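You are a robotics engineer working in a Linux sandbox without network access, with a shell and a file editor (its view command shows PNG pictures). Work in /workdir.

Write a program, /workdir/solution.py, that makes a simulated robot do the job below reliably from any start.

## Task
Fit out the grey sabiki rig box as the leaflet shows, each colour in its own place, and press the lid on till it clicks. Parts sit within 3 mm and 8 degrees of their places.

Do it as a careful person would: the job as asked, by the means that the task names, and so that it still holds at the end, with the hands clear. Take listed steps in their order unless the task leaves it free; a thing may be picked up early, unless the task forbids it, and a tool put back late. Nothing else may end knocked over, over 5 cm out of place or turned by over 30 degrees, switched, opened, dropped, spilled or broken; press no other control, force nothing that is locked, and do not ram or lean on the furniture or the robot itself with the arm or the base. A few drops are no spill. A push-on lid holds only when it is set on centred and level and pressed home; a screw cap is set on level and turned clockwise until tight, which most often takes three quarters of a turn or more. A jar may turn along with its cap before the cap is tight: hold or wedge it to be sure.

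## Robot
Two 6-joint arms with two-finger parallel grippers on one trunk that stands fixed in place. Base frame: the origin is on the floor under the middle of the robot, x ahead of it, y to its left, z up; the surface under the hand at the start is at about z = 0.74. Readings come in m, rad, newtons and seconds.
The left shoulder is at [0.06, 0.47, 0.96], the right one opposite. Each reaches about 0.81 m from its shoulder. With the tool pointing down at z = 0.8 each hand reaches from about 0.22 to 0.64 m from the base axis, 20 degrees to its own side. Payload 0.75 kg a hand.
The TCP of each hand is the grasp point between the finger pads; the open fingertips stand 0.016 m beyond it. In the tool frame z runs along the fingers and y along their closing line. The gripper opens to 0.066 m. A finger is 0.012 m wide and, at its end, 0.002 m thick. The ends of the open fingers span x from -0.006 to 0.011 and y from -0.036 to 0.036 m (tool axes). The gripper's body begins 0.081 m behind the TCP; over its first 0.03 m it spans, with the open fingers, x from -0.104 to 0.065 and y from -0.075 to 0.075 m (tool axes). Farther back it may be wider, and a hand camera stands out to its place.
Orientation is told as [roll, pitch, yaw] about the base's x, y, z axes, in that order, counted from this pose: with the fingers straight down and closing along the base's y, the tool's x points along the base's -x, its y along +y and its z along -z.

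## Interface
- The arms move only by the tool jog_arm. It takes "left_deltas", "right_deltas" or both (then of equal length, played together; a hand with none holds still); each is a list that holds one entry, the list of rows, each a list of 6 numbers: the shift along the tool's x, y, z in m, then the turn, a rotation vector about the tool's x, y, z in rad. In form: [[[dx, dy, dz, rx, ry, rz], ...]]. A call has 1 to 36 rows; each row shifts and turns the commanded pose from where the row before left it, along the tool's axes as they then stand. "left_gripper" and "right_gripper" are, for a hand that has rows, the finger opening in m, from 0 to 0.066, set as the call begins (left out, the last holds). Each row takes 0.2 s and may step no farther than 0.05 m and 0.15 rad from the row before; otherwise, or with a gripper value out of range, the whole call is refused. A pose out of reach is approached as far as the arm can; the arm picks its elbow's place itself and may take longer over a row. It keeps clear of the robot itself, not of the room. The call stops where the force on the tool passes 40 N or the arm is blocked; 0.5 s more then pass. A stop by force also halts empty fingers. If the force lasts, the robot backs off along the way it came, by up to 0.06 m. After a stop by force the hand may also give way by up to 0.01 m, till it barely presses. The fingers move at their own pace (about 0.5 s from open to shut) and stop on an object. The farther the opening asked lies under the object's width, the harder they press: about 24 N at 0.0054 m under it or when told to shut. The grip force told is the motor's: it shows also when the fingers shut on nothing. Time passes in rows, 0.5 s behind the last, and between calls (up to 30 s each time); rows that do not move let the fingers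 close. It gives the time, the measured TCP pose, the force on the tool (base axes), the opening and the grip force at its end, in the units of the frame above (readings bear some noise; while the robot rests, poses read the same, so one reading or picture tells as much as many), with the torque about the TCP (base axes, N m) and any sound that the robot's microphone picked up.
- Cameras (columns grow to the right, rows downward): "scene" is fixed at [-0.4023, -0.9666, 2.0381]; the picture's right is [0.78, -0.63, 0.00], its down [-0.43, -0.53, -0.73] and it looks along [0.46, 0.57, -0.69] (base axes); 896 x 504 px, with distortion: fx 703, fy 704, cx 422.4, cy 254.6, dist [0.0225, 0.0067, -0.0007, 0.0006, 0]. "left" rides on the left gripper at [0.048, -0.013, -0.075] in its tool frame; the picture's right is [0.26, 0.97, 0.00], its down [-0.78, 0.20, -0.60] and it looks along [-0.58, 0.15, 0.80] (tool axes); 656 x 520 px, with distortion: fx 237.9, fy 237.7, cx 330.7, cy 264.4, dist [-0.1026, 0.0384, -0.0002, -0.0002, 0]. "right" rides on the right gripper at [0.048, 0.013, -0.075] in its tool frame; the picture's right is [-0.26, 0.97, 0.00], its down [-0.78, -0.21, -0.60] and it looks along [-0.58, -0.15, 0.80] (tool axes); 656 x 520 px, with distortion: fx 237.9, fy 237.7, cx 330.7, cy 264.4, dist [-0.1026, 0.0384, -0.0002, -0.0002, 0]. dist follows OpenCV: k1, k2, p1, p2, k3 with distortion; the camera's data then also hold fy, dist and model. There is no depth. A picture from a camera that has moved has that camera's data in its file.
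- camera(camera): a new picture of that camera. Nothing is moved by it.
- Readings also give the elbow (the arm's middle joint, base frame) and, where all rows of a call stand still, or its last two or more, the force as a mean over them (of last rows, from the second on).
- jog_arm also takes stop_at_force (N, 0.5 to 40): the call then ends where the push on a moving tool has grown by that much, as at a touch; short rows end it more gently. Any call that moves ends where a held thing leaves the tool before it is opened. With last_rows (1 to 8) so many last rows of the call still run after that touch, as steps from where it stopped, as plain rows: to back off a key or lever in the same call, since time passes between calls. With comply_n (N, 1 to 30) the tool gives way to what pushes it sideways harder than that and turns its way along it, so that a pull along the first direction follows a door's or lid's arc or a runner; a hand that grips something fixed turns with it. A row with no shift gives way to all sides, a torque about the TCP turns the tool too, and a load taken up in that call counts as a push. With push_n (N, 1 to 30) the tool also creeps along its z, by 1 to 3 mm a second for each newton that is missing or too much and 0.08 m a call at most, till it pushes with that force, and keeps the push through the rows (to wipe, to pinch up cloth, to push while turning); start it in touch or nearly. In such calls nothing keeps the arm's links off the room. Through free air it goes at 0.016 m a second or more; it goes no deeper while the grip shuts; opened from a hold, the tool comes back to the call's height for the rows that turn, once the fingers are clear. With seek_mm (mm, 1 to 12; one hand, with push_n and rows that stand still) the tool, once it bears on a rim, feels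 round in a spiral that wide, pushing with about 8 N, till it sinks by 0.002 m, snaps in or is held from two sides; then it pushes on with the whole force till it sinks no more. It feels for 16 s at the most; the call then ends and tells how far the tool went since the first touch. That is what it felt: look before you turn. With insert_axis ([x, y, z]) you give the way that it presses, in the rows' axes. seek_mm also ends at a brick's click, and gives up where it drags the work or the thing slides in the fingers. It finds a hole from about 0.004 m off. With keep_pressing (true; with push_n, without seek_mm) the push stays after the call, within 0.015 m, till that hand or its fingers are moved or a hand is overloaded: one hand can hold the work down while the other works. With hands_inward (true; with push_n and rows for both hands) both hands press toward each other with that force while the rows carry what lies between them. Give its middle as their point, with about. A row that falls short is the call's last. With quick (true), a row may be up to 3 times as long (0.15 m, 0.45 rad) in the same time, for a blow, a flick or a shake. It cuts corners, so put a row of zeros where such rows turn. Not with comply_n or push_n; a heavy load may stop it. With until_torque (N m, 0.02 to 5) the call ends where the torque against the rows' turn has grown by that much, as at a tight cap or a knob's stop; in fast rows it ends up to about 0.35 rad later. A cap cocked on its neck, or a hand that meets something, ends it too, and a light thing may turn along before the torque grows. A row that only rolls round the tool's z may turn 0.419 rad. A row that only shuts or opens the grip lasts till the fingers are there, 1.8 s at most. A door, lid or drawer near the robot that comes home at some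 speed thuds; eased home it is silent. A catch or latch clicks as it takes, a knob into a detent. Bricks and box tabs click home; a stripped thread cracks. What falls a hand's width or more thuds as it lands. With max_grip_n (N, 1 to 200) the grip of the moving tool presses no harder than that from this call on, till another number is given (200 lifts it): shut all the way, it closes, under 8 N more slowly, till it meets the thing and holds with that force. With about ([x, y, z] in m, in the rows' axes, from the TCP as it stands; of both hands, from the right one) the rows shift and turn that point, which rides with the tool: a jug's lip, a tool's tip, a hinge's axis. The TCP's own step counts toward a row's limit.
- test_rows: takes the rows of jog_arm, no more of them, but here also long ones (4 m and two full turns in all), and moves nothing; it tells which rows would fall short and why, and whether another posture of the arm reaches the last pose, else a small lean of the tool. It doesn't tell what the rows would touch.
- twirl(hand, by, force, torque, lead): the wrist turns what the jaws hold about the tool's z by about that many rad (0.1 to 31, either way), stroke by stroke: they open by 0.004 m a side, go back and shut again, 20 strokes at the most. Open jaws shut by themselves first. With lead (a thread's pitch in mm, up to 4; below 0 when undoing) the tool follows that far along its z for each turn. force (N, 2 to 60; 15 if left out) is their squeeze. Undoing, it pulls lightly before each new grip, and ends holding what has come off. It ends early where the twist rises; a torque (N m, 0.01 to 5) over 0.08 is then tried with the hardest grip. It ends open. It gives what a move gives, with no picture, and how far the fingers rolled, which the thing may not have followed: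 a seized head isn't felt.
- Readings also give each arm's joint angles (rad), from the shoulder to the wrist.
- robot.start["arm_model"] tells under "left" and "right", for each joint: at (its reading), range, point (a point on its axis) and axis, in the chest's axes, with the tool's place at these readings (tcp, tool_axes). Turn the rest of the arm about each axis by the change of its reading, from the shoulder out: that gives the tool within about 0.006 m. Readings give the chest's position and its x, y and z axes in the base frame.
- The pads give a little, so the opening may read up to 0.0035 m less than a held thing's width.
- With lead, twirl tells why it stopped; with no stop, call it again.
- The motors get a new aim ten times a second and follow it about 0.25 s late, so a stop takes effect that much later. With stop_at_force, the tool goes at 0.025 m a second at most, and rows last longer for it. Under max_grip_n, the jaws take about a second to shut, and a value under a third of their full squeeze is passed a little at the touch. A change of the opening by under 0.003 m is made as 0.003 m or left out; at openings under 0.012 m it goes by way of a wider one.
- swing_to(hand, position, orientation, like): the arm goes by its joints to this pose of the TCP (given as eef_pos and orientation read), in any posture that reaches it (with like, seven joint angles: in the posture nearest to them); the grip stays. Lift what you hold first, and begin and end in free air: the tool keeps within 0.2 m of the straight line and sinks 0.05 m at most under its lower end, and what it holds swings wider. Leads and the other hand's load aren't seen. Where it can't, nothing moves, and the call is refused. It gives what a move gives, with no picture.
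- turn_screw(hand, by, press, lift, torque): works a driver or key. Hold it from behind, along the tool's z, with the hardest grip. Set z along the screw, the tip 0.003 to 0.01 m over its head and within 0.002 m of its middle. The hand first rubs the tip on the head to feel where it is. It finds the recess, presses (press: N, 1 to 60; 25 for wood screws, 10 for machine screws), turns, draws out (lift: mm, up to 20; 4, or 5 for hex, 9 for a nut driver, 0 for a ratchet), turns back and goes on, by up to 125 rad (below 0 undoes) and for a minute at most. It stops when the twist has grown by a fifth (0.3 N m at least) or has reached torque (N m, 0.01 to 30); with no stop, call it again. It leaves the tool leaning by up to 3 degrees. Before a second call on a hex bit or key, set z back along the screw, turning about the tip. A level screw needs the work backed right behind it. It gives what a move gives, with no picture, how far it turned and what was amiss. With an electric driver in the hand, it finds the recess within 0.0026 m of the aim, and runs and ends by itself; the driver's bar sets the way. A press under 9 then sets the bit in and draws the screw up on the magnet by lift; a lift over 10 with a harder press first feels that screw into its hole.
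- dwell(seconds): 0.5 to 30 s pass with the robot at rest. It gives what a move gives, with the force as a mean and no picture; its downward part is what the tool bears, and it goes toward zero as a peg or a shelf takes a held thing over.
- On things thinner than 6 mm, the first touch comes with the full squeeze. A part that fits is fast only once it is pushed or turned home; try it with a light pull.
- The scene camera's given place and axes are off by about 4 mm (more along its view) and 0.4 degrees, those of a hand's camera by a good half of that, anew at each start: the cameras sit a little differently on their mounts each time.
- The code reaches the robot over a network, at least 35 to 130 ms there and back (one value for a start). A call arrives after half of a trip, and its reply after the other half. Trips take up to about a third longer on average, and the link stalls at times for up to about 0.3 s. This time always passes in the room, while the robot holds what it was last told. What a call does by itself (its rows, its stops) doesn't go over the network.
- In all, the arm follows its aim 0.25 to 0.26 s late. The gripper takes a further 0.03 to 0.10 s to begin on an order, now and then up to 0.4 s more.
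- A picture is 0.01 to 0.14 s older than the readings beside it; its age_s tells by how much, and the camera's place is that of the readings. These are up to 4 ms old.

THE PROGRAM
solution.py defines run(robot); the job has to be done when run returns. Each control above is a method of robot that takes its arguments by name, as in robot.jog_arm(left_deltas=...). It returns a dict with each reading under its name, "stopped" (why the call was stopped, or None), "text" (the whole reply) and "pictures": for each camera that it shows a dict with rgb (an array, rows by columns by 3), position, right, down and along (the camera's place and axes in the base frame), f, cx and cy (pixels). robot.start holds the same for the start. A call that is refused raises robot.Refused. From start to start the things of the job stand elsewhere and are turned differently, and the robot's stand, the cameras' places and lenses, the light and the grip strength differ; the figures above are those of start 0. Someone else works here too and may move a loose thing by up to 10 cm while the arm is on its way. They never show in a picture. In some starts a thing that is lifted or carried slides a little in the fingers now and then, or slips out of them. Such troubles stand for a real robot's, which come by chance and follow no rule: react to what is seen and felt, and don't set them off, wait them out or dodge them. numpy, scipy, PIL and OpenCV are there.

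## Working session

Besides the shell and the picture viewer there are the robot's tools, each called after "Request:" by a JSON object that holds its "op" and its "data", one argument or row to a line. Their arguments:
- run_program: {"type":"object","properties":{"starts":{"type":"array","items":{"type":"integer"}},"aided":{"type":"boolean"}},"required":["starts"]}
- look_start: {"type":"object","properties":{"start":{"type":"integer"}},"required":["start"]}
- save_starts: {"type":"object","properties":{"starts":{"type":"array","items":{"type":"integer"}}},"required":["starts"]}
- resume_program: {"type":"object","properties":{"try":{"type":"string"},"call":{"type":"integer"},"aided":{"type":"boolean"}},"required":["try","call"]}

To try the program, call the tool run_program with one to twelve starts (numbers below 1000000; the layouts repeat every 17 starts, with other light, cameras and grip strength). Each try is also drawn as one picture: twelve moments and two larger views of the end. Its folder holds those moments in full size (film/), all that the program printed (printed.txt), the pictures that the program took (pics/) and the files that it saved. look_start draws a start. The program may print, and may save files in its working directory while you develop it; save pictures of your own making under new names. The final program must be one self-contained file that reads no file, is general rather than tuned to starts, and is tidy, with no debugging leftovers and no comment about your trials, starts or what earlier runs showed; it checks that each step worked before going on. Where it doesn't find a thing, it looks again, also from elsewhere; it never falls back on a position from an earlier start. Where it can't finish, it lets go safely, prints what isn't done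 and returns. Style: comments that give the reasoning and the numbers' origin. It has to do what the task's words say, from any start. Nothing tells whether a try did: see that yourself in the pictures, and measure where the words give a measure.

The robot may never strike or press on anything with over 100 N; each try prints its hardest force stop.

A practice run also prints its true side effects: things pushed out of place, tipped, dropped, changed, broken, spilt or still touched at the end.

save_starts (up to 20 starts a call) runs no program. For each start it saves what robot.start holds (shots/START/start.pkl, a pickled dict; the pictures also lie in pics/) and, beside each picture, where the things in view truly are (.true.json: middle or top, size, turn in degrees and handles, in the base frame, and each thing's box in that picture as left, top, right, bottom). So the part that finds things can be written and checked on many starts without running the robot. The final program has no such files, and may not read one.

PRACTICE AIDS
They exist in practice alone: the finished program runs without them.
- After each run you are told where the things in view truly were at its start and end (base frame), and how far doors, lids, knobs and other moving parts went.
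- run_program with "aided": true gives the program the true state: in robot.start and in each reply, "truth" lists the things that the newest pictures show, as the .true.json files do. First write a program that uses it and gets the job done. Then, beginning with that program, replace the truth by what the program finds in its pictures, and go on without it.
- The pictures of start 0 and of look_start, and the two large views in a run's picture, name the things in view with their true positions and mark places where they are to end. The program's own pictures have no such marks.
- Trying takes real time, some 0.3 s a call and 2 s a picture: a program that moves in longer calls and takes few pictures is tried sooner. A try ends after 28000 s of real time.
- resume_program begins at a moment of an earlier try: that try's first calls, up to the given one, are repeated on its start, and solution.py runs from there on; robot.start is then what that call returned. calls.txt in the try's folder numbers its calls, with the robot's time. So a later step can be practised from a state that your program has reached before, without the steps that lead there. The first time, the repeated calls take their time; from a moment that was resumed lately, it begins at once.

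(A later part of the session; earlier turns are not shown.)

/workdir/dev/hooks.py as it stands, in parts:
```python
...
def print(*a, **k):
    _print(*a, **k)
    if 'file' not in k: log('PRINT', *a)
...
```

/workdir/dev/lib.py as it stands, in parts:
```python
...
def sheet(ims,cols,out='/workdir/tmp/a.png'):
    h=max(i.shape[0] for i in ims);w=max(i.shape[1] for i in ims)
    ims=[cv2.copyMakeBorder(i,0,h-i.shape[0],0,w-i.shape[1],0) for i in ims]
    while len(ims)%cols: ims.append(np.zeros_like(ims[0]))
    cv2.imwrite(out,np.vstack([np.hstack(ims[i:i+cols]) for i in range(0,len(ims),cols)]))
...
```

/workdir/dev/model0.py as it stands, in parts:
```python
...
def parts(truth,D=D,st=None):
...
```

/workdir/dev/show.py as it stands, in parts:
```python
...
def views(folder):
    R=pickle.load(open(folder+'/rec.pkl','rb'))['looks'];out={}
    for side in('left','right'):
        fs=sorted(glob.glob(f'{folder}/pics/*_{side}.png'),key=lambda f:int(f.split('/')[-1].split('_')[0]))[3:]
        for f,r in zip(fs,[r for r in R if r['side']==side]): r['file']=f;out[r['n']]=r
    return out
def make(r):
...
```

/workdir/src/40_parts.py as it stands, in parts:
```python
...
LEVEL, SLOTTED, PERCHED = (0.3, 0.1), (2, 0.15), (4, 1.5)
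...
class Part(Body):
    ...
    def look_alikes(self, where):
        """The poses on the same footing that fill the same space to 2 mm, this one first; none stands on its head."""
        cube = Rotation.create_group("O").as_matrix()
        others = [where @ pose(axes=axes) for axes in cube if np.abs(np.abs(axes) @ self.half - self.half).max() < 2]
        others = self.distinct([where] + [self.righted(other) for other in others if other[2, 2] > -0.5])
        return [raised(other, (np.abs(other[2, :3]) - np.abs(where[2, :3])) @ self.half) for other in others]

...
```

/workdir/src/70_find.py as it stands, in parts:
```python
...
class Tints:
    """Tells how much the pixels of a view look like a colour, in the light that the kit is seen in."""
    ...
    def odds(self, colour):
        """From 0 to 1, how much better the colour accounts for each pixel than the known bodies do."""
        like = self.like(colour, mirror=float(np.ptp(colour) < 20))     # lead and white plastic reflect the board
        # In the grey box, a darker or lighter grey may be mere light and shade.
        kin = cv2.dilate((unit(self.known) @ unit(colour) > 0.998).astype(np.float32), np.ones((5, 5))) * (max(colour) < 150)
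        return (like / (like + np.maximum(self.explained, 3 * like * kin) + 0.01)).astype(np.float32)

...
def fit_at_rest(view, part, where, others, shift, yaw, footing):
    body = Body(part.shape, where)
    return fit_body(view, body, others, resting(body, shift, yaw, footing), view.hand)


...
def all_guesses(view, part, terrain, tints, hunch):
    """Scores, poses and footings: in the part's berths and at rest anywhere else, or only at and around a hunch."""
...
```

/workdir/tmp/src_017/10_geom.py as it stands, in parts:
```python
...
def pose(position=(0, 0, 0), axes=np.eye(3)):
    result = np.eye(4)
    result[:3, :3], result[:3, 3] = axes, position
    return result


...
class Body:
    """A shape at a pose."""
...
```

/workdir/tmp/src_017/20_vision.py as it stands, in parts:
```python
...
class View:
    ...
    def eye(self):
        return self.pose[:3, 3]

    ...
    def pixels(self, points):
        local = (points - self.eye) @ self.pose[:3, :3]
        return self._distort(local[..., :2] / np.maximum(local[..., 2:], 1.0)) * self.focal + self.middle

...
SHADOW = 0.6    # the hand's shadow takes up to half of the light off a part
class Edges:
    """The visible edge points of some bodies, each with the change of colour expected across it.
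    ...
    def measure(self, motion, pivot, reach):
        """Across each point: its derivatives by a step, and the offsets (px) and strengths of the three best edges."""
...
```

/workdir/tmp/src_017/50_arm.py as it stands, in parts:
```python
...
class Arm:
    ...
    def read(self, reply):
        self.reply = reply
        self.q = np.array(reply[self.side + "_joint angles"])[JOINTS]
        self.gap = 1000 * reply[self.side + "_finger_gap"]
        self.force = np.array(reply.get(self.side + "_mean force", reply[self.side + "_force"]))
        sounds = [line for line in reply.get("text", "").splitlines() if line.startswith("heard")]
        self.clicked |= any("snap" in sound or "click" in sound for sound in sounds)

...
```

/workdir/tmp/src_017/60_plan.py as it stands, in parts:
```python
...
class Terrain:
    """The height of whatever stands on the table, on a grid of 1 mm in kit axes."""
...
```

Request:
{"op": "run_program", "data": {
  "starts": [1,2,5,7,11,13],
  "aided": true
}}

```text
start 1: the program ran to its end; ended at 108 s after 41 calls; force stops 0; side effects: none; picture: runs/018_start1/film.png
truly, at the start (base frame, m): sinker rack middle [0.34, 0.135, 0.773], turned -90.0 degrees; thinnest pencil sinker middle [0.325, 0.29, 0.783], turned -90.0 degrees; thin pencil sinker middle [0.325, 0.37, 0.783], turned -90.0 degrees; thick pencil sinker middle [0.325, 0.25, 0.783], turned -90.0 degrees; thickest pencil sinker middle [0.325, 0.33, 0.783], turned -90.0 degrees; long divider middle [0.56, -0.19, 0.774], turned -90.0 degrees; short divider middle [0.34, 0.04, 0.775], turned -90.0 degrees; short divider middle [0.34, -0.005, 0.775], turned -90.0 degrees; green bead tube middle [0.318, -0.162, 0.781], turned -38.0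 degrees; pink bead tube middle [0.372, -0.164, 0.781], turned -87.0 degrees; snap carton middle [0.567, -0.044, 0.782], turned -113.0 degrees; red rig winder middle [0.465, 0.279, 0.784], turned 0.0 degrees; orange rig winder middle [0.465, 0.381, 0.784], turned 0.0 degrees; yellow rig winder middle [0.465, 0.211, 0.784], turned 0.0 degrees; green rig winder middle [0.465, 0.347, 0.784], turned 0.0 degrees; teal rig winder middle [0.465, 0.415, 0.784], turned 0.0 degrees
truly, at the end (base frame, m): sinker rack middle [0.397, 0.13, 0.773], turned -90.0 degrees; thinnest pencil sinker middle [0.325, 0.29, 0.783], turned -90.0 degrees; thin pencil sinker middle [0.325, 0.37, 0.783], turned -90.0 degrees; thick pencil sinker middle [0.325, 0.25, 0.783], turned -90.0 degrees; thickest pencil sinker middle [0.325, 0.33, 0.783], turned -90.0 degrees; long divider middle [0.56, -0.19, 0.774], turned -90.0 degrees; short divider middle [0.34, 0.04, 0.775], turned -90.0 degrees; short divider middle [0.34, -0.005, 0.775], turned -90.0 degrees; green bead tube middle [0.318, -0.162, 0.781], turned -38.0 degrees; pink bead tube middle [0.372, -0.164, 0.781], turned -87.0 degrees; snap carton middle [0.567, -0.044, 0.782], turned -113.0 degrees; red rig winder middle [0.465, 0.279, 0.784], turned 0.0 degrees; orange rig winder middle [0.465, 0.381, 0.784], turned 0.0 degrees; yellow rig winder middle [0.465, 0.211, 0.784], turned 0.0 degrees; green rig winder middle [0.465, 0.347, 0.784], turned 0.0 degrees; teal rig winder middle [0.465, 0.415, 0.784], turned 0.0 degrees
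sinker rack: it slipped out of the fingers
sinker rack: the fingers have no room around it
sinker rack: the fingers have no room around it
sinker rack: the fingers have no room around it
sinker rack: the fingers have no room around it

start 2: the program ran to its end; ended at 227 s after 82 calls; force stops 0; side effects: none; picture: runs/018_start2/film.png
truly, at the start (base frame, m): sinker rack middle [0.328, 0.04, 0.773], turned -24.0 degrees; thinnest pencil sinker middle [0.325, 0.24, 0.783], turned -90.0 degrees; thin pencil sinker middle [0.325, 0.32, 0.783], turned -90.0 degrees; thick pencil sinker middle [0.325, 0.2, 0.783], turned -90.0 degrees; thickest pencil sinker middle [0.325, 0.28, 0.783], turned -90.0 degrees; long divider middle [0.56, -0.24, 0.774], turned -90.0 degrees; short divider middle [0.34, -0.01, 0.775], turned -90.0 degrees; short divider middle [0.34, -0.055, 0.775], turned -90.0 degrees; green bead tube middle [0.32, -0.171, 0.781], turned 0.0 degrees; pink bead tube middle [0.573, 0.06, 0.781], turned 85.0 degrees; snap carton middle [0.368, -0.157, 0.782], turned 12.0 degrees; red rig winder middle [0.465, 0.229, 0.784], turned 0.0 degrees; orange rig winder middle [0.465, 0.331, 0.784], turned 0.0 degrees; yellow rig winder middle [0.465, 0.161, 0.784], turned 0.0 degrees; green rig winder middle [0.465, 0.297, 0.784], turned 0.0 degrees; teal rig winder middle [0.465, 0.365, 0.784], turned 0.0 degrees
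truly, at the end (base frame, m): sinker rack middle [0.375, 0.051, 0.773], turned -77.0 degrees; thinnest pencil sinker middle [0.325, 0.24, 0.783], turned -90.0 degrees; thin pencil sinker middle [0.325, 0.32, 0.783], turned -90.0 degrees; thick pencil sinker middle [0.325, 0.2, 0.783], turned -90.0 degrees; thickest pencil sinker middle [0.325, 0.28, 0.783], turned -90.0 degrees; long divider middle [0.56, -0.24, 0.774], turned -90.0 degrees; short divider middle [0.34, -0.01, 0.775], turned -90.0 degrees; short divider middle [0.34, -0.055, 0.775], turned -90.0 degrees; green bead tube middle [0.32, -0.171, 0.781], turned 0.0 degrees; pink bead tube middle [0.573, 0.06, 0.781], turned 85.0 degrees; snap carton middle [0.368, -0.157, 0.782], turned 12.0 degrees; red rig winder middle [0.465, 0.229, 0.784], turned 0.0 degrees; orange rig winder middle [0.465, 0.331, 0.784], turned 0.0 degrees; yellow rig winder middle [0.465, 0.161, 0.784], turned 0.0 degrees; green rig winder middle [0.465, 0.297, 0.784], turned 0.0 degrees; teal rig winder middle [0.465, 0.365, 0.784], turned 0.0 degrees
sinker rack: it slipped out of the fingers
sinker rack: the fingers have no room around it
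sinker rack: the fingers have no room around it
sinker rack: the fingers have no room around it
sinker rack: the fingers have no room around it

start 5: the program ran to its end; ended at 1039 s after 430 calls; force stops 0; side effects: none; picture: runs/018_start5/film.png
truly, at the start (base frame, m): sinker rack middle [0.34, 0.085, 0.773], turned -90.0 degrees; thinnest pencil sinker middle [0.325, 0.24, 0.783], turned -90.0 degrees; thin pencil sinker middle [0.325, 0.32, 0.783], turned -90.0 degrees; thick pencil sinker middle [0.325, 0.2, 0.783], turned -90.0 degrees; thickest pencil sinker middle [0.325, 0.28, 0.783], turned -90.0 degrees; long divider middle [0.56, -0.24, 0.774], turned -90.0 degrees; short divider middle [0.34, -0.01, 0.775], turned -90.0 degrees; short divider middle [0.34, -0.055, 0.775], turned -90.0 degrees; green bead tube middle [0.58, -0.009, 0.781], turned -176.0 degrees; pink bead tube middle [0.392, -0.046, 0.781], turned -4.0 degrees; snap carton middle [0.353, -0.179, 0.782], turned -116.0 degrees; red rig winder middle [0.465, 0.229, 0.784], turned 0.0 degrees; orange rig winder middle [0.465, 0.331, 0.784], turned 0.0 degrees; yellow rig winder middle [0.465, 0.161, 0.784], turned 0.0 degrees; green rig winder middle [0.465, 0.297, 0.784], turned 0.0 degrees; teal rig winder middle [0.465, 0.365, 0.784], turned 0.0 degrees
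truly, at the end (base frame, m): sinker rack middle [0.447, 0.069, 0.777], turned -90.0 degrees; thinnest pencil sinker middle [0.447, 0.103, 0.792], turned -90.0 degrees; thin pencil sinker middle [0.447, 0.081, 0.792], turned -115.0 degrees; thick pencil sinker middle [0.446, 0.059, 0.792], turned -90.0 degrees; thickest pencil sinker middle [0.446, 0.037, 0.792], turned 28.0 degrees; long divider middle [0.467, 0.011, 0.778], turned -90.0 degrees; short divider middle [0.447, 0.016, 0.779], turned -90.0 degrees; short divider middle [0.447, -0.061, 0.779], turned -90.0 degrees; green bead tube middle [0.447, -0.005, 0.785], turned -64.0 degrees; pink bead tube middle [0.447, -0.039, 0.785], turned -29.0 degrees; snap carton middle [0.447, -0.08, 0.786], turned -90.0 degrees; red rig winder middle [0.607, 0.03, 0.757], turned 176.0 degrees; orange rig winder middle [0.465, 0.332, 0.785], turned 180.0 degrees; yellow rig winder middle [0.465, 0.162, 0.785], turned 180.0 degrees; green rig winder middle [0.465, 0.298, 0.785], turned 180.0 degrees; teal rig winder middle [0.465, 0.366, 0.785], turned 180.0 degrees
sinker rack: it slipped out of the fingers
16 mm sinker: it slipped out of the fingers
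16 mm sinker: it slipped out of the fingers
14 mm sinker: it slipped out of the fingers
12 mm sinker: it slipped out of the fingers
10 mm sinker: it slipped out of the fingers
snap carton: it slipped out of the fingers
pink bead tube: it slipped out of the fingers
green bead tube: it slipped out of the fingers
red winder: it slipped out of the fingers
red winder: the fingers have no room around it
red winder: it is nowhere to be seen
red winder: it is nowhere to be seen

start 7: the program ran to its end; ended at 291 s after 102 calls; force stops 0; side effects: none; picture: runs/018_start7/film.png
truly, at the start (base frame, m): sinker rack middle [0.388, 0.02, 0.773], turned 92.0 degrees; thinnest pencil sinker middle [0.325, 0.24, 0.783], turned -90.0 degrees; thin pencil sinker middle [0.325, 0.32, 0.783], turned -90.0 degrees; thick pencil sinker middle [0.325, 0.2, 0.783], turned -90.0 degrees; thickest pencil sinker middle [0.325, 0.28, 0.783], turned -90.0 degrees; long divider middle [0.56, -0.24, 0.774], turned -90.0 degrees; short divider middle [0.34, -0.01, 0.775], turned -90.0 degrees; short divider middle [0.34, -0.055, 0.775], turned -90.0 degrees; green bead tube middle [0.317, -0.097, 0.781], turned -87.0 degrees; pink bead tube middle [0.357, -0.115, 0.781], turned -143.0 degrees; snap carton middle [0.351, -0.248, 0.782], turned -155.0 degrees; red rig winder middle [0.465, 0.229, 0.784], turned 0.0 degrees; orange rig winder middle [0.465, 0.331, 0.784], turned 0.0 degrees; yellow rig winder middle [0.465, 0.161, 0.784], turned 0.0 degrees; green rig winder middle [0.465, 0.297, 0.784], turned 0.0 degrees; teal rig winder middle [0.465, 0.365, 0.784], turned 0.0 degrees
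truly, at the end (base frame, m): sinker rack middle [0.399, 0.036, 0.787], turned -179.0 degrees; thinnest pencil sinker middle [0.325, 0.24, 0.783], turned -90.0 degrees; thin pencil sinker middle [0.325, 0.32, 0.783], turned -90.0 degrees; thick pencil sinker middle [0.325, 0.2, 0.783], turned -90.0 degrees; thickest pencil sinker middle [0.325, 0.28, 0.783], turned -90.0 degrees; long divider middle [0.56, -0.24, 0.774], turned -90.0 degrees; short divider middle [0.34, -0.01, 0.775], turned -90.0 degrees; short divider middle [0.34, -0.055, 0.775], turned -90.0 degrees; green bead tube middle [0.317, -0.097, 0.781], turned -87.0 degrees; pink bead tube middle [0.357, -0.115, 0.781], turned -143.0 degrees; snap carton middle [0.351, -0.248, 0.782], turned -155.0 degrees; red rig winder middle [0.465, 0.229, 0.784], turned 0.0 degrees; orange rig winder middle [0.465, 0.331, 0.784], turned 0.0 degrees; yellow rig winder middle [0.465, 0.161, 0.784], turned 0.0 degrees; green rig winder middle [0.465, 0.297, 0.784], turned 0.0 degrees; teal rig winder middle [0.465, 0.365, 0.784], turned 0.0 degrees
sinker rack: it slipped out of the fingers
sinker rack: the fingers have no room around it
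sinker rack: the fingers have no room around it
sinker rack: the fingers have no room around it
sinker rack: the fingers have no room around it

start 11: the program ran to its end; ended at 152 s after 60 calls; force stops 0; side effects: none; picture: runs/018_start11/film.png
truly, at the start (base frame, m): sinker rack middle [0.319, 0.053, 0.773], turned 6.0 degrees; thinnest pencil sinker middle [0.325, 0.24, 0.783], turned -90.0 degrees; thin pencil sinker middle [0.325, 0.32, 0.783], turned -90.0 degrees; thick pencil sinker middle [0.325, 0.2, 0.783], turned -90.0 degrees; thickest pencil sinker middle [0.325, 0.28, 0.783], turned -90.0 degrees; long divider middle [0.56, -0.24, 0.774], turned -90.0 degrees; short divider middle [0.34, -0.01, 0.775], turned -90.0 degrees; short divider middle [0.34, -0.055, 0.775], turned -90.0 degrees; green bead tube middle [0.335, -0.19, 0.781], turned -90.0 degrees; pink bead tube middle [0.352, -0.087, 0.781], turned -23.0 degrees; snap carton middle [0.352, -0.253, 0.782], turned -58.0 degrees; red rig winder middle [0.465, 0.229, 0.784], turned 0.0 degrees; orange rig winder middle [0.465, 0.331, 0.784], turned 0.0 degrees; yellow rig winder middle [0.465, 0.161, 0.784], turned 0.0 degrees; green rig winder middle [0.465, 0.297, 0.784], turned 0.0 degrees; teal rig winder middle [0.465, 0.365, 0.784], turned 0.0 degrees
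truly, at the end (base frame, m): sinker rack middle [0.365, 0.046, 0.773], turned -58.0 degrees; thinnest pencil sinker middle [0.325, 0.24, 0.783], turned -90.0 degrees; thin pencil sinker middle [0.325, 0.32, 0.783], turned -90.0 degrees; thick pencil sinker middle [0.325, 0.2, 0.783], turned -90.0 degrees; thickest pencil sinker middle [0.325, 0.28, 0.783], turned -90.0 degrees; long divider middle [0.56, -0.24, 0.774], turned -90.0 degrees; short divider middle [0.34, -0.01, 0.775], turned -90.0 degrees; short divider middle [0.34, -0.055, 0.775], turned -90.0 degrees; green bead tube middle [0.335, -0.19, 0.781], turned -90.0 degrees; pink bead tube middle [0.352, -0.087, 0.781], turned -23.0 degrees; snap carton middle [0.352, -0.253, 0.782], turned -58.0 degrees; red rig winder middle [0.465, 0.229, 0.784], turned 0.0 degrees; orange rig winder middle [0.465, 0.331, 0.784], turned 0.0 degrees; yellow rig winder middle [0.465, 0.161, 0.784], turned 0.0 degrees; green rig winder middle [0.465, 0.297, 0.784], turned 0.0 degrees; teal rig winder middle [0.465, 0.365, 0.784], turned 0.0 degrees
sinker rack: it slipped out of the fingers
sinker rack: it is nowhere to be seen
sinker rack: the fingers have no room around it
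sinker rack: the fingers have no room around it

start 13: the program ran to its end; ended at 1089 s after 461 calls; force stops 0; side effects: none; picture: runs/018_start13/film.png
truly, at the start (base frame, m): sinker rack middle [0.34, 0.085, 0.773], turned -90.0 degrees; thinnest pencil sinker middle [0.325, 0.24, 0.783], turned -90.0 degrees; thin pencil sinker middle [0.325, 0.32, 0.783], turned -90.0 degrees; thick pencil sinker middle [0.325, 0.2, 0.783], turned -90.0 degrees; thickest pencil sinker middle [0.325, 0.28, 0.783], turned -90.0 degrees; long divider middle [0.56, -0.24, 0.774], turned -90.0 degrees; short divider middle [0.34, -0.01, 0.775], turned -90.0 degrees; short divider middle [0.34, -0.055, 0.775], turned -90.0 degrees; green bead tube middle [0.364, -0.159, 0.781], turned 25.0 degrees; pink bead tube middle [0.388, 0.063, 0.781], turned -6.0 degrees; snap carton middle [0.365, -0.268, 0.782], turned 59.0 degrees; red rig winder middle [0.465, 0.229, 0.784], turned 0.0 degrees; orange rig winder middle [0.465, 0.331, 0.784], turned 0.0 degrees; yellow rig winder middle [0.465, 0.161, 0.784], turned 0.0 degrees; green rig winder middle [0.465, 0.297, 0.784], turned 0.0 degrees; teal rig winder middle [0.465, 0.365, 0.784], turned 0.0 degrees
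truly, at the end (base frame, m): sinker rack middle [0.448, 0.069, 0.777], turned -90.0 degrees; thinnest pencil sinker middle [0.449, 0.104, 0.792], turned -90.0 degrees; thin pencil sinker middle [0.448, 0.081, 0.792], turned -91.0 degrees; thick pencil sinker middle [0.416, 0.088, 0.777], turned -89.0 degrees; thickest pencil sinker middle [0.448, 0.038, 0.792], turned -91.0 degrees; long divider middle [0.469, 0.011, 0.778], turned -90.0 degrees; short divider middle [0.448, 0.016, 0.779], turned -90.0 degrees; short divider middle [0.448, -0.06, 0.779], turned -90.0 degrees; green bead tube middle [0.449, -0.005, 0.785], turned 8.0 degrees; pink bead tube middle [0.449, -0.038, 0.785], turned -97.0 degrees; snap carton middle [0.448, -0.08, 0.786], turned 90.0 degrees; red rig winder middle [0.465, 0.23, 0.785], turned 180.0 degrees; orange rig winder middle [0.465, 0.332, 0.785], turned 180.0 degrees; yellow rig winder middle [0.465, 0.162, 0.785], turned 180.0 degrees; green rig winder middle [0.501, 0.01, 0.789], turned 0.0 degrees; teal rig winder middle [0.465, 0.366, 0.785], turned 180.0 degrees
sinker rack: it slipped out of the fingers
16 mm sinker: it slipped out of the fingers
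14 mm sinker: it slipped out of the fingers
14 mm sinker: the fingers have no room around it
14 mm sinker: the fingers have no room around it
14 mm sinker: the fingers have no room around it
14 mm sinker: the fingers have no room around it
12 mm sinker: it slipped out of the fingers
10 mm sinker: it slipped out of the fingers
10 mm sinker: the fingers have no room around it
snap carton: it slipped out of the fingers
pink bead tube: it slipped out of the fingers
green bead tube: it slipped out of the fingers
green winder: it slipped out of the fingers
```

```bash
cd /workdir; for s in 1 2 7 11; do echo "== $s"; grep -E "DROP|TRUE|search| pick|PRINT|see " runs/018_start$s/log.txt | sed -n '/DROP/,$p' | cut -c1-190 | head -14; done
```

```text
== 1
  28   72.1 DROP sinker rack row 10 of 20 from [-38.  62.  63.]
  29   72.1 TRUE sinker rack at [-83.  70.  15.] tilt 0 yaw -90.0
  29   72.1 PRINT sinker rack: it slipped out of the fingers
  33   81.3    search sinker rack 1.61 [-83.6  70.4  14.8] z[ 1.    0.   -0.03] x[-0.03 -0.   -1.  ] (0.3, 0.1)
  33   81.3  pick sinker rack None
  33   81.3 PRINT sinker rack: the fingers have no room around it
  35   86.3    search sinker rack 1.30 [-83.1  70.2  14.8] z[-1.   -0.   -0.02] x[ 0.02  0.   -1.  ] (0.3, 0.1)
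  35   86.3  pick sinker rack None
  35   86.3 PRINT sinker rack: the fingers have no room around it
  37   90.9    search sinker rack 1.16 [-83.   92.6  14.8] z[-1.    0.   -0.03] x[-0.03  0.    1.  ] (0.3, 0.1)
  37   90.9  pick sinker rack None
  37   90.9 PRINT sinker rack: the fingers have no room around it
  39   98.1    search sinker rack 1.18 [-83.1  53.2  14.9] z[-1.   -0.   -0.03] x[ 0.03 -0.   -1.  ] (0.3, 0.1)
  39   98.1  pick sinker rack None
== 2
  28   71.3 DROP sinker rack row 14 of 26 from [-48.  55.  49.]
  29   71.3 TRUE sinker rack at [-105.   41.   15.] tilt 90 yaw -77.0
  29   71.3 PRINT sinker rack: it slipped out of the fingers
  35   85.6    search sinker rack 1.39 [-104.6   41.3   14.8] z[0.98 0.22 0.01] x[-0.01 -0.    1.  ] (0.3, 0.1)
  35   85.6  pick sinker rack None
  35   85.6 PRINT sinker rack: the fingers have no room around it
  37   90.7    search sinker rack 1.18 [-104.3   41.4   14.8] z[-0.97 -0.23 -0.02] x[ 0.02  0.01 -1.  ] (0.3, 0.1)
  37   90.7  pick sinker rack None
  37   90.7 PRINT sinker rack: the fingers have no room around it
  39   96.9    search sinker rack 0.97 [-104.4   41.4   14.8] z[-0.97 -0.23 -0.03] x[ 0.03  0.01 -1.  ] (0.3, 0.1)
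  41  102.3    search sinker rack 1.01 [-102.4   30.7   14.8] z[0.97 0.23 0.  ] x[-0. -0.  1.] (0.3, 0.1)
  58  154.4  pick sinker rack None
  58  154.4 PRINT sinker rack: the fingers have no room around it
  62  166.6    search sinker rack 0.95 [-104.6   41.    14.8] z[0.97 0.23 0.01] x[ 0.01  0.   -1.  ] (0.3, 0.1)
== 7
  26   64.9 DROP sinker rack row 22 of 41 from [-53.  40.  55.]
  27   64.9 TRUE sinker rack at [-81.  26.  29.] tilt 19 yaw -179.0
  27   64.9 PRINT sinker rack: it slipped out of the fingers
  33   79.5    search sinker rack 1.14 [-79.3  26.6  14.9] z[ 0.02 -1.    0.  ] x[0. 0. 1.] (0.3, 0.1)
  33   79.5  pick sinker rack None
  33   79.5 PRINT sinker rack: the fingers have no room around it
  35   84.6    search sinker rack 0.81 [-37.3  55.6  18.9] z[ 1.   -0.    0.03] x[ 0.03 -0.   -1.  ] (2, 0.15)
  37   91.0    search sinker rack 0.90 [-79.5  26.6  14.9] z[ 0.02 -1.    0.  ] x[0. 0. 1.] (0.3, 0.1)
  54  141.3  pick sinker rack None
  54  141.3 PRINT sinker rack: the fingers have no room around it
  56  148.6    search sinker rack 1.05 [-35.1  24.6  27.7] z[-0.02 -1.    0.08] x[-0.06 -0.08 -0.99] (4, 1.5)
  76  210.4  pick sinker rack None
  76  210.4 PRINT sinker rack: the fingers have no room around it
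  78  217.9    search sinker rack 0.79 [-43.5  55.5  18.8] z[ 0.99 -0.01 -0.17] x[-0.17 -0.03 -0.98] (2, 0.15)
== 11
  28   68.5 DROP sinker rack row 16 of 30 from [-60.  57.  49.]
  29   68.5 TRUE sinker rack at [-115.   36.   15.] tilt 90 yaw -58.0
  29   68.5 PRINT sinker rack: it slipped out of the fingers
  52  128.3 PRINT sinker rack: it is nowhere to be seen
  56  140.2    search sinker rack 1.42 [-115.6   35.7   14.8] z[0.85 0.52 0.  ] x[-0. -0.  1.] (0.3, 0.1)
  56  140.2  pick sinker rack None
  56  140.2 PRINT sinker rack: the fingers have no room around it
  58  144.7    search sinker rack 1.11 [-115.5   35.9   14.8] z[0.85 0.52 0.01] x[-0. -0.  1.] (0.3, 0.1)
  58  144.7  pick sinker rack None
  58  144.7 PRINT sinker rack: the fingers have no room around it
  59  144.7 RESULT sinker rack False TRUE sinker rack at [-115.   36.   15.] tilt 90 yaw -58.0
```

View /workdir/runs/018_start7/film.png

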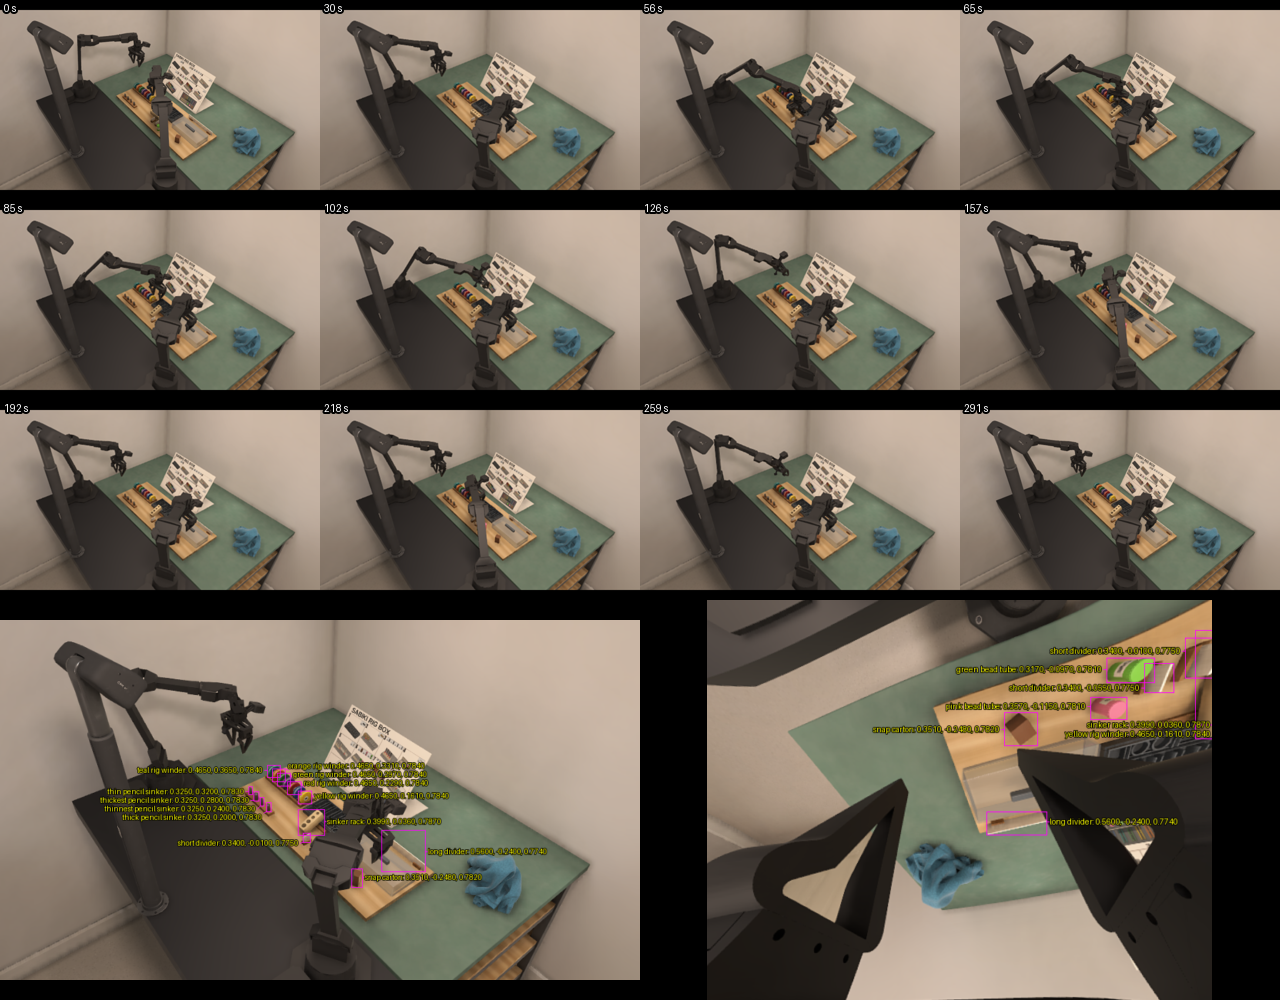

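```bash
cd /workdir && python3 dev/show.py 018 1 33,35 1.1 && cp tmp/a.png tmp/b.png; for s in 5 13; do echo "== $s"; grep -E "DROP|TRUE|search|PRINT" runs/018_start$s/log.txt | sed -n '/DROP/,$p' | grep -v "slipped" | sed 's/ x\[.*\]//' | cut -c1-120 | awk '/DROP/{c=0} c++<6'; done
```

```text
== 5
  30   78.2 DROP sinker rack row 10 of 20 from [-40.  61.  62.]
  31   78.2 TRUE sinker rack at [-84.  69.  15.] tilt 0 yaw -90.0
  35   87.6    search sinker rack 1.47 [-84.2  69.4  14.8] z[0.01 0.   1.  ] (0.3, 0.1)
  37   95.1    search again sinker rack 1.46 [-84.2  69.2  15. ] z[0.01 0.01 1.  ] (0.3, 0.1)
  49  121.2 RESULT sinker rack True TRUE sinker rack at [-32.  58.  19.] tilt 0 yaw -90.0
  57  140.5 DROP 16 mm sinker row 10 of 30 from [-115.  193.   75.]
  62  148.0    search 16 mm sinker 1.18 [-100.1  244.6    8. ] z[ 0.97 -0.26  0.  ] (0.3, 0.1)
  64  154.5    search again 16 mm sinker 1.56 [-99.6 244.6   8. ] z[ 0.97 -0.26  0.  ] (0.3, 0.1)
  72  173.8    search 16 mm sinker 1.44 [-76.6 136.8   8. ] z[ 0.65 -0.76  0.  ] (0.3, 0.1)
  74  180.7    search again 16 mm sinker 1.41 [-76.5 136.5   8. ] z[ 0.65 -0.76  0.  ] (0.3, 0.1)
  95  226.0 DROP 14 mm sinker row 15 of 25 from [-39.  57.  79.]
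 100  234.1    search 14 mm sinker 1.26 [-68.2  91.8  21.5] z[ 0. -0.  1.] (0.3, 0.1)
 102  240.7    search again 14 mm sinker 1.03 [-68.4  91.4  21.5] z[-0.  0.  1.] (0.3, 0.1)
 123  283.6    search again 12 mm sinker 0.87 [-154.5  310.9   24.5] z[-0.03 -0.04  1.  ] (2, 0.15)
 149  337.8 DROP 10 mm sinker row 16 of 25 from [-32.  93.  80.]
 154  345.8    search 10 mm sinker 1.19 [-55.3 121.7  21.5] z[-0. -0.  1.] (0.3, 0.1)
 156  352.2    search again 10 mm sinker 0.92 [-55.7 121.3  21.5] z[-0. -0.  1.] (0.3, 0.1)
 188  419.3 RESULT long divider True TRUE long divider at [-12.   1.  20.] tilt 0 yaw -90.0
 204  460.4 RESULT short divider True TRUE short divider at [-141.  -64.   17.] tilt 0 yaw -90.0
 220  498.4 RESULT short divider True TRUE short divider at [-33. -71.  21.] tilt 0 yaw -90.0
 228  519.0 DROP snap carton row 11 of 21 from [-38. -96.  79.]
 229  519.0 TRUE snap carton at [ -77. -108.   13.] tilt 90 yaw 5.0
 233  527.6    search snap carton 1.32 [ -75.6 -108.5   13.4] z[ 0.26 -0.96  0.  ] (0.3, 0.1)
 235  536.2    search again snap carton 1.20 [ -76.1 -108.7   13.5] z[-0.26  0.96 -0.  ] (0.3, 0.1)
 271  638.4 RESULT snap carton True TRUE snap carton at [-32. -89.  28.] tilt 0 yaw -90.0
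 273  643.7    search again pink bead tube 1.33 [-87.4 -56.1  23.2] z[ 0.01 -0.    1.  ] (0.3, 0.1)
 279  657.0 DROP pink bead tube row 10 of 17 from [-33. -51.  62.]
 280  657.0 TRUE pink bead tube at [-27. -49.  36.] tilt 43 yaw -2.0
 284  665.4    search pink bead tube 1.13 [-22.  -49.5  27.6] z[ 0.99  0.06 -0.1 ] (4, 1.5)
 288  685.0    search pink bead tube 0.81 [-15.6 -37.   56.1] z[ 0.16 -0.12  0.98] (4, 1.5)
 291  697.3    search pink bead tube 1.19 [-30.  -50.3  41.1] z[ 0.34 -0.    0.94] (4, 1.5)
 295  713.7    search again pink bead tube 1.54 [-20.1 -51.   37.2] z[ 0.38 -0.    0.93] (4, 1.5)
 325  776.2 DROP green bead tube row 10 of 22 from [  1. -18.  75.]
 326  776.2 TRUE green bead tube at [ 14. -14.  30.] tilt 90 yaw -90.0
 331  788.7    search green bead tube 1.44 [ 12.7 -15.   32.5] z[-1.    0.    0.03] (4, 1.5)
 333  796.5    search again green bead tube 1.33 [ 11.1 -14.5  33.3] z[-1.    0.01  0.04] (4, 1.5)
 357  854.6 RESULT green bead tube True TRUE green bead tube at [-33. -15.  27.] tilt 0 yaw -64.0
 366  878.2 DROP red winder row 11 of 23 from [  9. 129.  88.]
 373  888.2    search red winder 0.77 [135.7  18.4 -10.4] z[0. 0. 1.] (0.3, 0.1)
 384  917.4    search red winder 0.87 [135.   26.9 -10.4] z[ 0. -0.  1.] (0.3, 0.1)
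 388  926.3 PRINT red winder: the fingers have no room around it
 408  980.5 PRINT red winder: it is nowhere to be seen
 428 1034.4 PRINT red winder: it is nowhere to be seen
== 13
  28   71.8 DROP sinker rack row 14 of 21 from [-30.  58.  63.]
  29   71.8 TRUE sinker rack at [-40.  63.  39.] tilt 0 yaw -90.0
  33   81.2    search sinker rack 1.35 [-38.9  63.5  38.5] z[-0.1  -0.01  1.  ] (4, 1.5)
  35   89.3    search again sinker rack 1.55 [-39.   63.1  39.3] z[-0.07  0.01  1.  ] (4, 1.5)
  47  112.1 RESULT sinker rack True TRUE sinker rack at [-32.  58.  19.] tilt 0 yaw -90.0
  56  134.9 DROP 16 mm sinker row 22 of 30 from [-32.  27.  78.]
  61  143.5    search 16 mm sinker 1.22 [-43.1  46.9  55.4] z[-0.02 -0.01  1.  ] (4, 1.5)
  63  148.4    search again 16 mm sinker 1.20 [-41.   46.2  52.7] z[ 0.07 -0.02  1.  ] (4, 1.5)
  84  186.8 DROP 14 mm sinker row 16 of 25 from [-32.  47.  79.]
  89  194.7    search 14 mm sinker 1.09 [-64.7  79.4   7. ] z[-0.99 -0.16 -0.  ] (0.3, 0.1)
 108  241.9 PRINT 14 mm sinker: the fingers have no room around it
 110  250.1    search 14 mm sinker 0.87 [ -43.2 -313.8   53.5] z[-0.36 -0.93 -0.02] (4, 1.5)
 130  301.9 PRINT 14 mm sinker: the fingers have no room around it
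 140  324.4    search 14 mm sinker 0.84 [-71.5  78.6  21.5] z[-0. -0.  1.] (0.3, 0.1)
 252  611.7 DROP 12 mm sinker row 9 of 34 from [-150.  300.   94.]
 257  618.8    search 12 mm sinker 1.23 [-155.   310.3   24.5] z[-0.02  0.01  1.  ] (2, 0.15)
 259  623.5    search again 12 mm sinker 1.07 [-155.   310.2   24.5] z[-0.04  0.01  1.  ] (2, 0.15)
 278  663.8 DROP 10 mm sinker row 16 of 30 from [-69. 134.  91.]
 283  671.7    search 10 mm sinker 0.88 [-58.5  79.7  21.5] z[ 0. -0.  1.] (0.3, 0.1)
 285  676.3    search 10 mm sinker 1.13 [-50.   83.   21.5] z[-0.  0.  1.] (0.3, 0.1)
 285  676.3 PRINT 10 mm sinker: the fingers have no room around it
 287  683.4    search 10 mm sinker 1.37 [-106.   176.1   21.5] z[ 0. -0.  1.] (0.3, 0.1)
 289  690.4    search again 10 mm sinker 1.34 [-106.1  175.5   21.5] z[-0.  0.  1.] (0.3, 0.1)
 359  853.9 DROP snap carton row 8 of 31 from [-115. -276.  101.]
 360  853.9 TRUE snap carton at [-116. -277.   24.] tilt 0 yaw 59.0
 364  862.2    search again snap carton 1.39 [-115.5 -277.3   23.9] z[-0.01 -0.    1.  ] (1, 0.1)
 376  888.9 RESULT snap carton True TRUE snap carton at [-34. -90.  28.] tilt 0 yaw 90.0
 379  900.2    search again pink bead tube 1.34 [-91.8  52.9  23.1] z[-0.01 -0.    1.  ] (0.3, 0.1)
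 385  915.7 DROP pink bead tube row 25 of 32 from [-33. -51.  59.]
 386  915.7 TRUE pink bead tube at [-32. -49.  27.] tilt 0 yaw -80.0
 390  927.0    search pink bead tube 1.61 [-32.6 -49.1  27.2] z[0.04 0.01 1.  ] (2, 0.15)
 392  933.1    search again pink bead tube 1.52 [-32.6 -50.   27.4] z[0.05 0.05 1.  ] (2, 0.15)
 403  952.9 RESULT pink bead tube True TRUE pink bead tube at [-32. -48.  27.] tilt 0 yaw -97.0
 405  957.7    search again green bead tube 1.24 [-115.9 -169.3   23.2] z[-0. -0.  1.] (0.3, 0.1)
 411  972.9 DROP green bead tube row 23 of 41 from [-53. -58.  96.]
 412  972.9 TRUE green bead tube at [-70. -83.  23.] tilt 0 yaw -37.0
 416  979.7    search green bead tube 1.31 [-68.9 -83.4  23.2] z[ 0. -0.  1.] (0.3, 0.1)
 418  984.6    search again green bead tube 1.30 [-69.4 -83.5  23.2] z[ 0.01 -0.    1.  ] (0.3, 0.1)
 429 1007.8 RESULT green bead tube True TRUE green bead tube at [-31. -15.  27.] tilt 0 yaw 8.0
 439 1034.1 DROP green winder row 11 of 36 from [-10. 249.  99.]
 445 1046.1    search green winder 1.50 [-16.1 286.4  26.1] z[ 0.   -1.    0.01] (2, 0.15)
 447 1050.7    search again green winder 1.47 [-16.2 286.6  26.4] z[ 0. -1. -0.] (2, 0.15)
```

View /workdir/tmp/b.png

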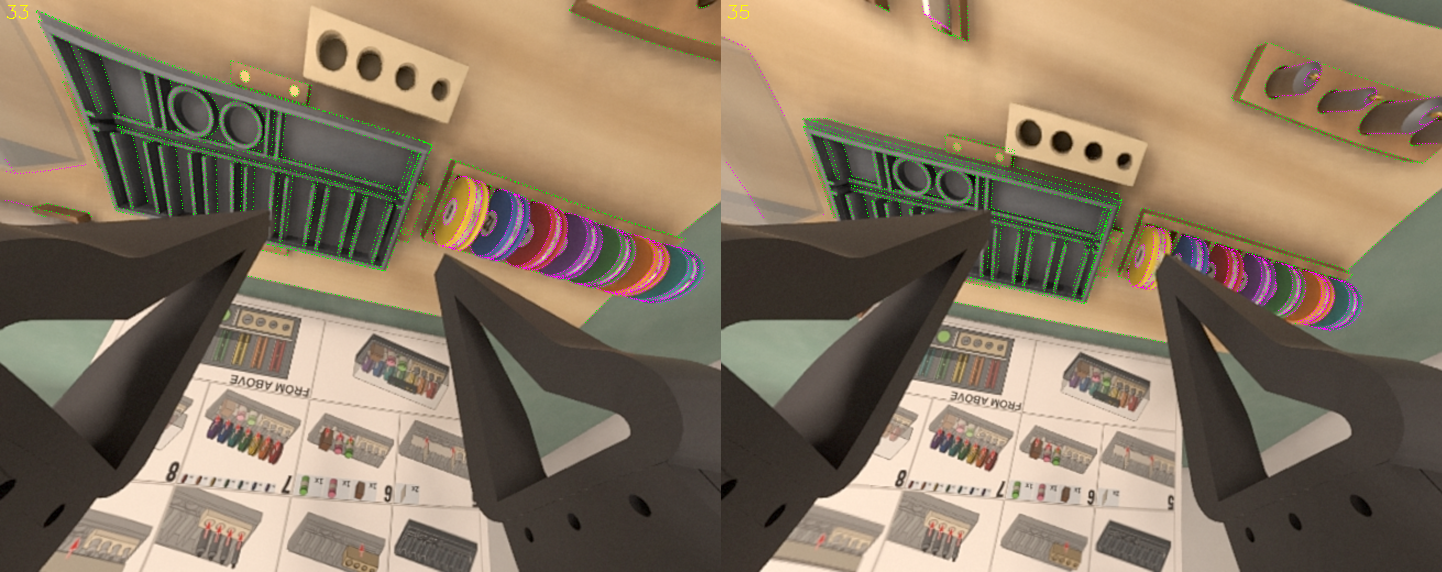

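```bash
cd /workdir && cat tmp/t8.py | head -30; cat > tmp/t9.py <<'EOF'
import sys;A=sys.argv;sys.argv=A[:1]
exec(open('/workdir/dev/show.py').read())
V=views(f'/workdir/runs/{A[1]}_start{A[2]}')
for n in map(int,A[4].split(',')):
    v=make(V[n]);p=[q for q in v.parts if q.name==A[3]][0];others=v.fix+[q for q in v.parts if q.pose is not None and q is not p]
    ter=Terrain(others)
    for o,w,f in all_guesses(v,p,ter,Tints(v,others),None):
        m=fit_at_rest(v,p,w,others,3,8,f)
        print(n,'outline %.2f'%o,w[:3,3].round(1),w[:3,2].round(2),w[:3,1].round(2),f,'edges %.2f/%d'%(m.score,m.count))
        if m.score>.6:
            for a in p.look_alikes(m.pose):
                k=fit_at_rest(v,p,a,others,1.5,2,f);print('      ',k.pose[:3,2].round(1),k.pose[:3,1].round(1),'%.2f/%d'%(k.score,k.count),'%.0f'%(k.count*(k.score-.3)))
EOF
python3 tmp/t9.py 018 1 "sinker rack" 33
```

```text
import sys;A=sys.argv[1:];sys.argv=sys.argv[:1]
exec(open('/workdir/dev/show.py').read())
V=views(f'/workdir/runs/{A[0]}_start{A[1]}');ims=[]
for n in map(int,A[3].split(',')):
    v=make(V[n]);part=[p for p in v.parts if p.name==A[2]][0];others=v.fix+[p for p in v.parts if p is not part and p.pose is not None]
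    T=Terrain(others);t=Tints(v,others)
    for o,w,f in all_guesses(v,part,T,t,None):
        m=fit_at_rest(v,part,w,others,3,8,f);print(n,'outline %.2f'%o,w[:3,3].round(),w[:3,2].round(1),'edges %.2f/%d'%(m.score,m.count),m.pose[:3,3].round())
    ims+=[cv2.cvtColor((x*255).clip(0,255).astype(np.uint8),cv2.COLOR_GRAY2BGR) for x in (t.like(part.colour),t.odds(part.colour))]
sheet(ims,2)
33 outline 0.65 [-83.   71.5  15. ] [0. 0. 1.] [0. 1. 0.] (0.3, 0.1) edges 0.79/396
       [0. 0. 1.] [ 0.  1. -0.] 0.77/358 170
       [0. 0. 1.] [ 0. -1.  0.] 0.59/360 105
       [ 1.  0. -0.] [-0.  1. -0.] 0.97/261 174
       [-1. -0.  0.] [-0.  1. -0.] 0.96/174 115
       [ 1.  0. -0.] [ 0. -1.  0.] 0.96/258 172
       [-1. -0.  0.] [ 0. -1.  0.] 0.96/174 115
33 outline 0.50 [-83.   47.5  15. ] [0. 0. 1.] [0. 1. 0.] (0.3, 0.1) edges 0.62/384
       [ 0. -0.  1.] [0. 1. 0.] 0.64/376 127
       [ 0. -0.  1.] [ 0. -1. -0.] 0.52/375 84
       [ 1. -0. -0.] [0. 1. 0.] 0.77/252 120
       [-1. -0.  0.] [-0.  1. -0.] 0.72/161 67
       [ 1. -0. -0.] [-0. -1. -0.] 0.77/247 117
       [-1. -0.  0.] [ 0. -1.  0.] 0.72/160 68
33 outline 0.47 [-83.   92.5  15. ] [0. 0. 1.] [0. 1. 0.] (0.3, 0.1) edges 0.45/388
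33 outline 0.41 [-77.  72.  15.] [0. 0. 1.] [-0.13  0.99  0.  ] (0.3, 0.1) edges 0.78/396
       [0. 0. 1.] [ 0.  1. -0.] 0.76/343 159
       [0. 0. 1.] [ 0. -1.  0.] 0.59/358 104
       [ 1.  0. -0.] [-0.  1. -0.] 0.97/261 174
       [-1. -0.  0.] [-0.  1. -0.] 0.96/174 115
       [ 1.  0. -0.] [ 0. -1.  0.] 0.96/258 171
       [-1. -0.  0.] [ 0. -1.  0.] 0.96/174 115
33 outline 0.39 [-80.  99.  15.] [0. 0. 1.] [-0.13 -0.99  0.  ] (0.3, 0.1) edges 0.46/381
33 outline 0.36 [-98. 114.  15.] [0. 0. 1.] [-0.5   0.87  0.  ] (0.3, 0.1) edges 0.09/429
```

```bash
cd /workdir && cat > tmp/t10.py <<'EOF'
import sys;A=sys.argv;sys.argv=A[:1]
exec(open('/workdir/dev/show.py').read())
ims=[]
for st,n,xyz in((1,33,(-83,70,15)),(1,35,(-83,70,15)),(5,35,(-84,69,15))):
    V=views(f'/workdir/runs/018_start{st}');v=make(V[n]);p=v.parts[0];others=v.fix+[q for q in v.parts if q.pose is not None and q is not p]
    m=fit_at_rest(v,p,pose(xyz),others,2,2,LEVEL);E=Edges(v,[Body(p.shape,m.pose)],others,shadow=SHADOW)
    J,pl,s=E.measure(np.eye(4),np.zeros(3),2.5);sc=(s*np.exp(-.5*pl**2)).max(1)
    im=(cv2.resize(v.rgb[:,:,::-1],None,fx=4,fy=4,interpolation=cv2.INTER_CUBIC)).clip(0,255).astype(np.uint8)
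    U=v.pixels(E.points)
    for u,k in zip(U,sc): x,y=np.round((u+.5)*4-.5).astype(int);im[y:y+2,x:x+2]=(0,255*k,255*(1-k))
    c=(U.mean(0)*4).astype(int);ims.append(im[max(c[1]-200,0):c[1]+200,c[0]-340:c[0]+340]);print(m.score,m.pose[:3,3])
sheet(ims,2)
EOF
python3 tmp/t10.py
```

```text
0.7859774459802529 [-83.55  70.36  14.96]
0.7906545757990194 [-83.45  70.17  14.97]
0.8317961462326223 [-84.27  69.45  14.9 ]
```

View /workdir/tmp/a.png

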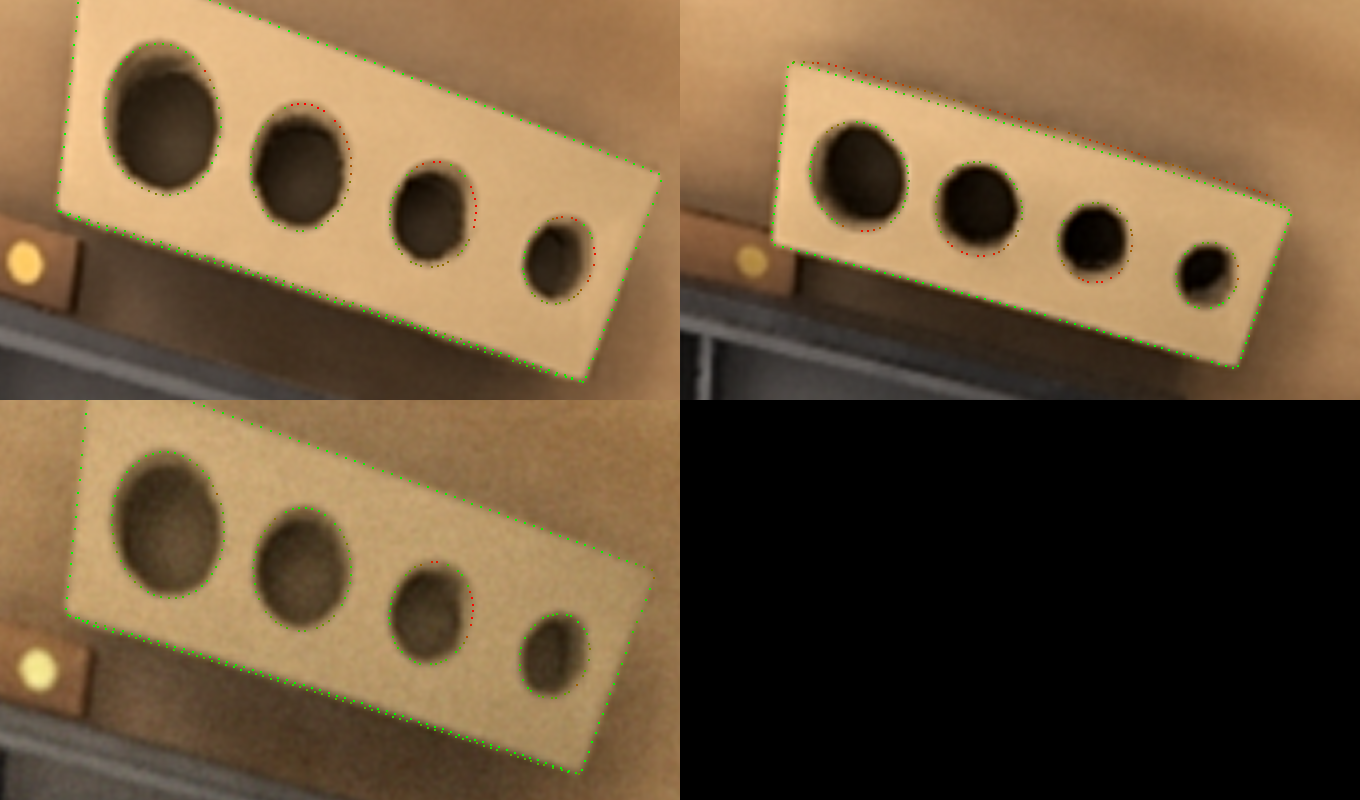

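```bash
cd /workdir && grep -E "look" runs/018_start11/log.txt | awk '{printf "%s ", $1}'; echo; python3 tmp/t8.py 018 11 "sinker rack" 33,35 | cut -c1-110; python3 - <<'EOF'
import sys;sys.argv=sys.argv[:1]
exec(open('/workdir/dev/show.py').read())
V=views('/workdir/runs/018_start11');ims=[]
for n in (33,35):
    v=make(V[n]);part=v.parts[0];others=v.fix+[p for p in v.parts if p is not part and p.pose is not None];t=Tints(v,others)
    ims+=[v.rgb[:,:,::-1].astype(np.uint8),cv2.cvtColor((t.odds(part.colour)*255).clip(0,255).astype(np.uint8),cv2.COLOR_GRAY2BGR)]
sheet([i[:330] for i in ims],2)
EOF
```

```text
12 14 17 19 22 25 33 35 37 39 41 44 46 49 52 54 56 58 
33 outline 0.36 [-98.  50.  15.] [0. 0. 1.] edges 0.23/382 [-100.   50.   15.]
33 outline 0.33 [-104.   59.   15.] [0. 0. 1.] edges 0.23/382 [-100.   50.   15.]
33 outline 0.27 [-110.   68.   15.] [0. 0. 1.] edges 0.19/384 [-109.   65.   15.]
33 outline 0.43 [82. 54. 15.] [0. 0. 1.] edges 0.22/226 [94. 56. 15.]
33 outline 0.38 [82. 42. 15.] [0. 0. 1.] edges 0.22/213 [94. 49. 15.]
33 outline 0.36 [73. 48. 15.] [0. 0. 1.] edges 0.18/196 [63. 44. 15.]
35 outline 0.43 [-98.  50.  15.] [0. 0. 1.] edges 0.14/261 [-100.   47.   15.]
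35 outline 0.40 [-104.   59.   15.] [0. 0. 1.] edges 0.22/251 [-88.  58.  15.]
35 outline 0.33 [-110.   68.   15.] [0. 0. 1.] edges 0.08/265 [-107.   70.   15.]
35 outline 0.55 [-89. 240.  15.] [0. 0. 1.] edges 0.08/225 [-90. 240.  15.]
35 outline 0.49 [-89. 252.  15.] [0. 0. 1.] edges 0.10/218 [-82. 251.  15.]
35 outline 0.49 [-134.   72.   15.] [0. 0. 1.] edges 0.19/298 [-136.   70.   15.]
```

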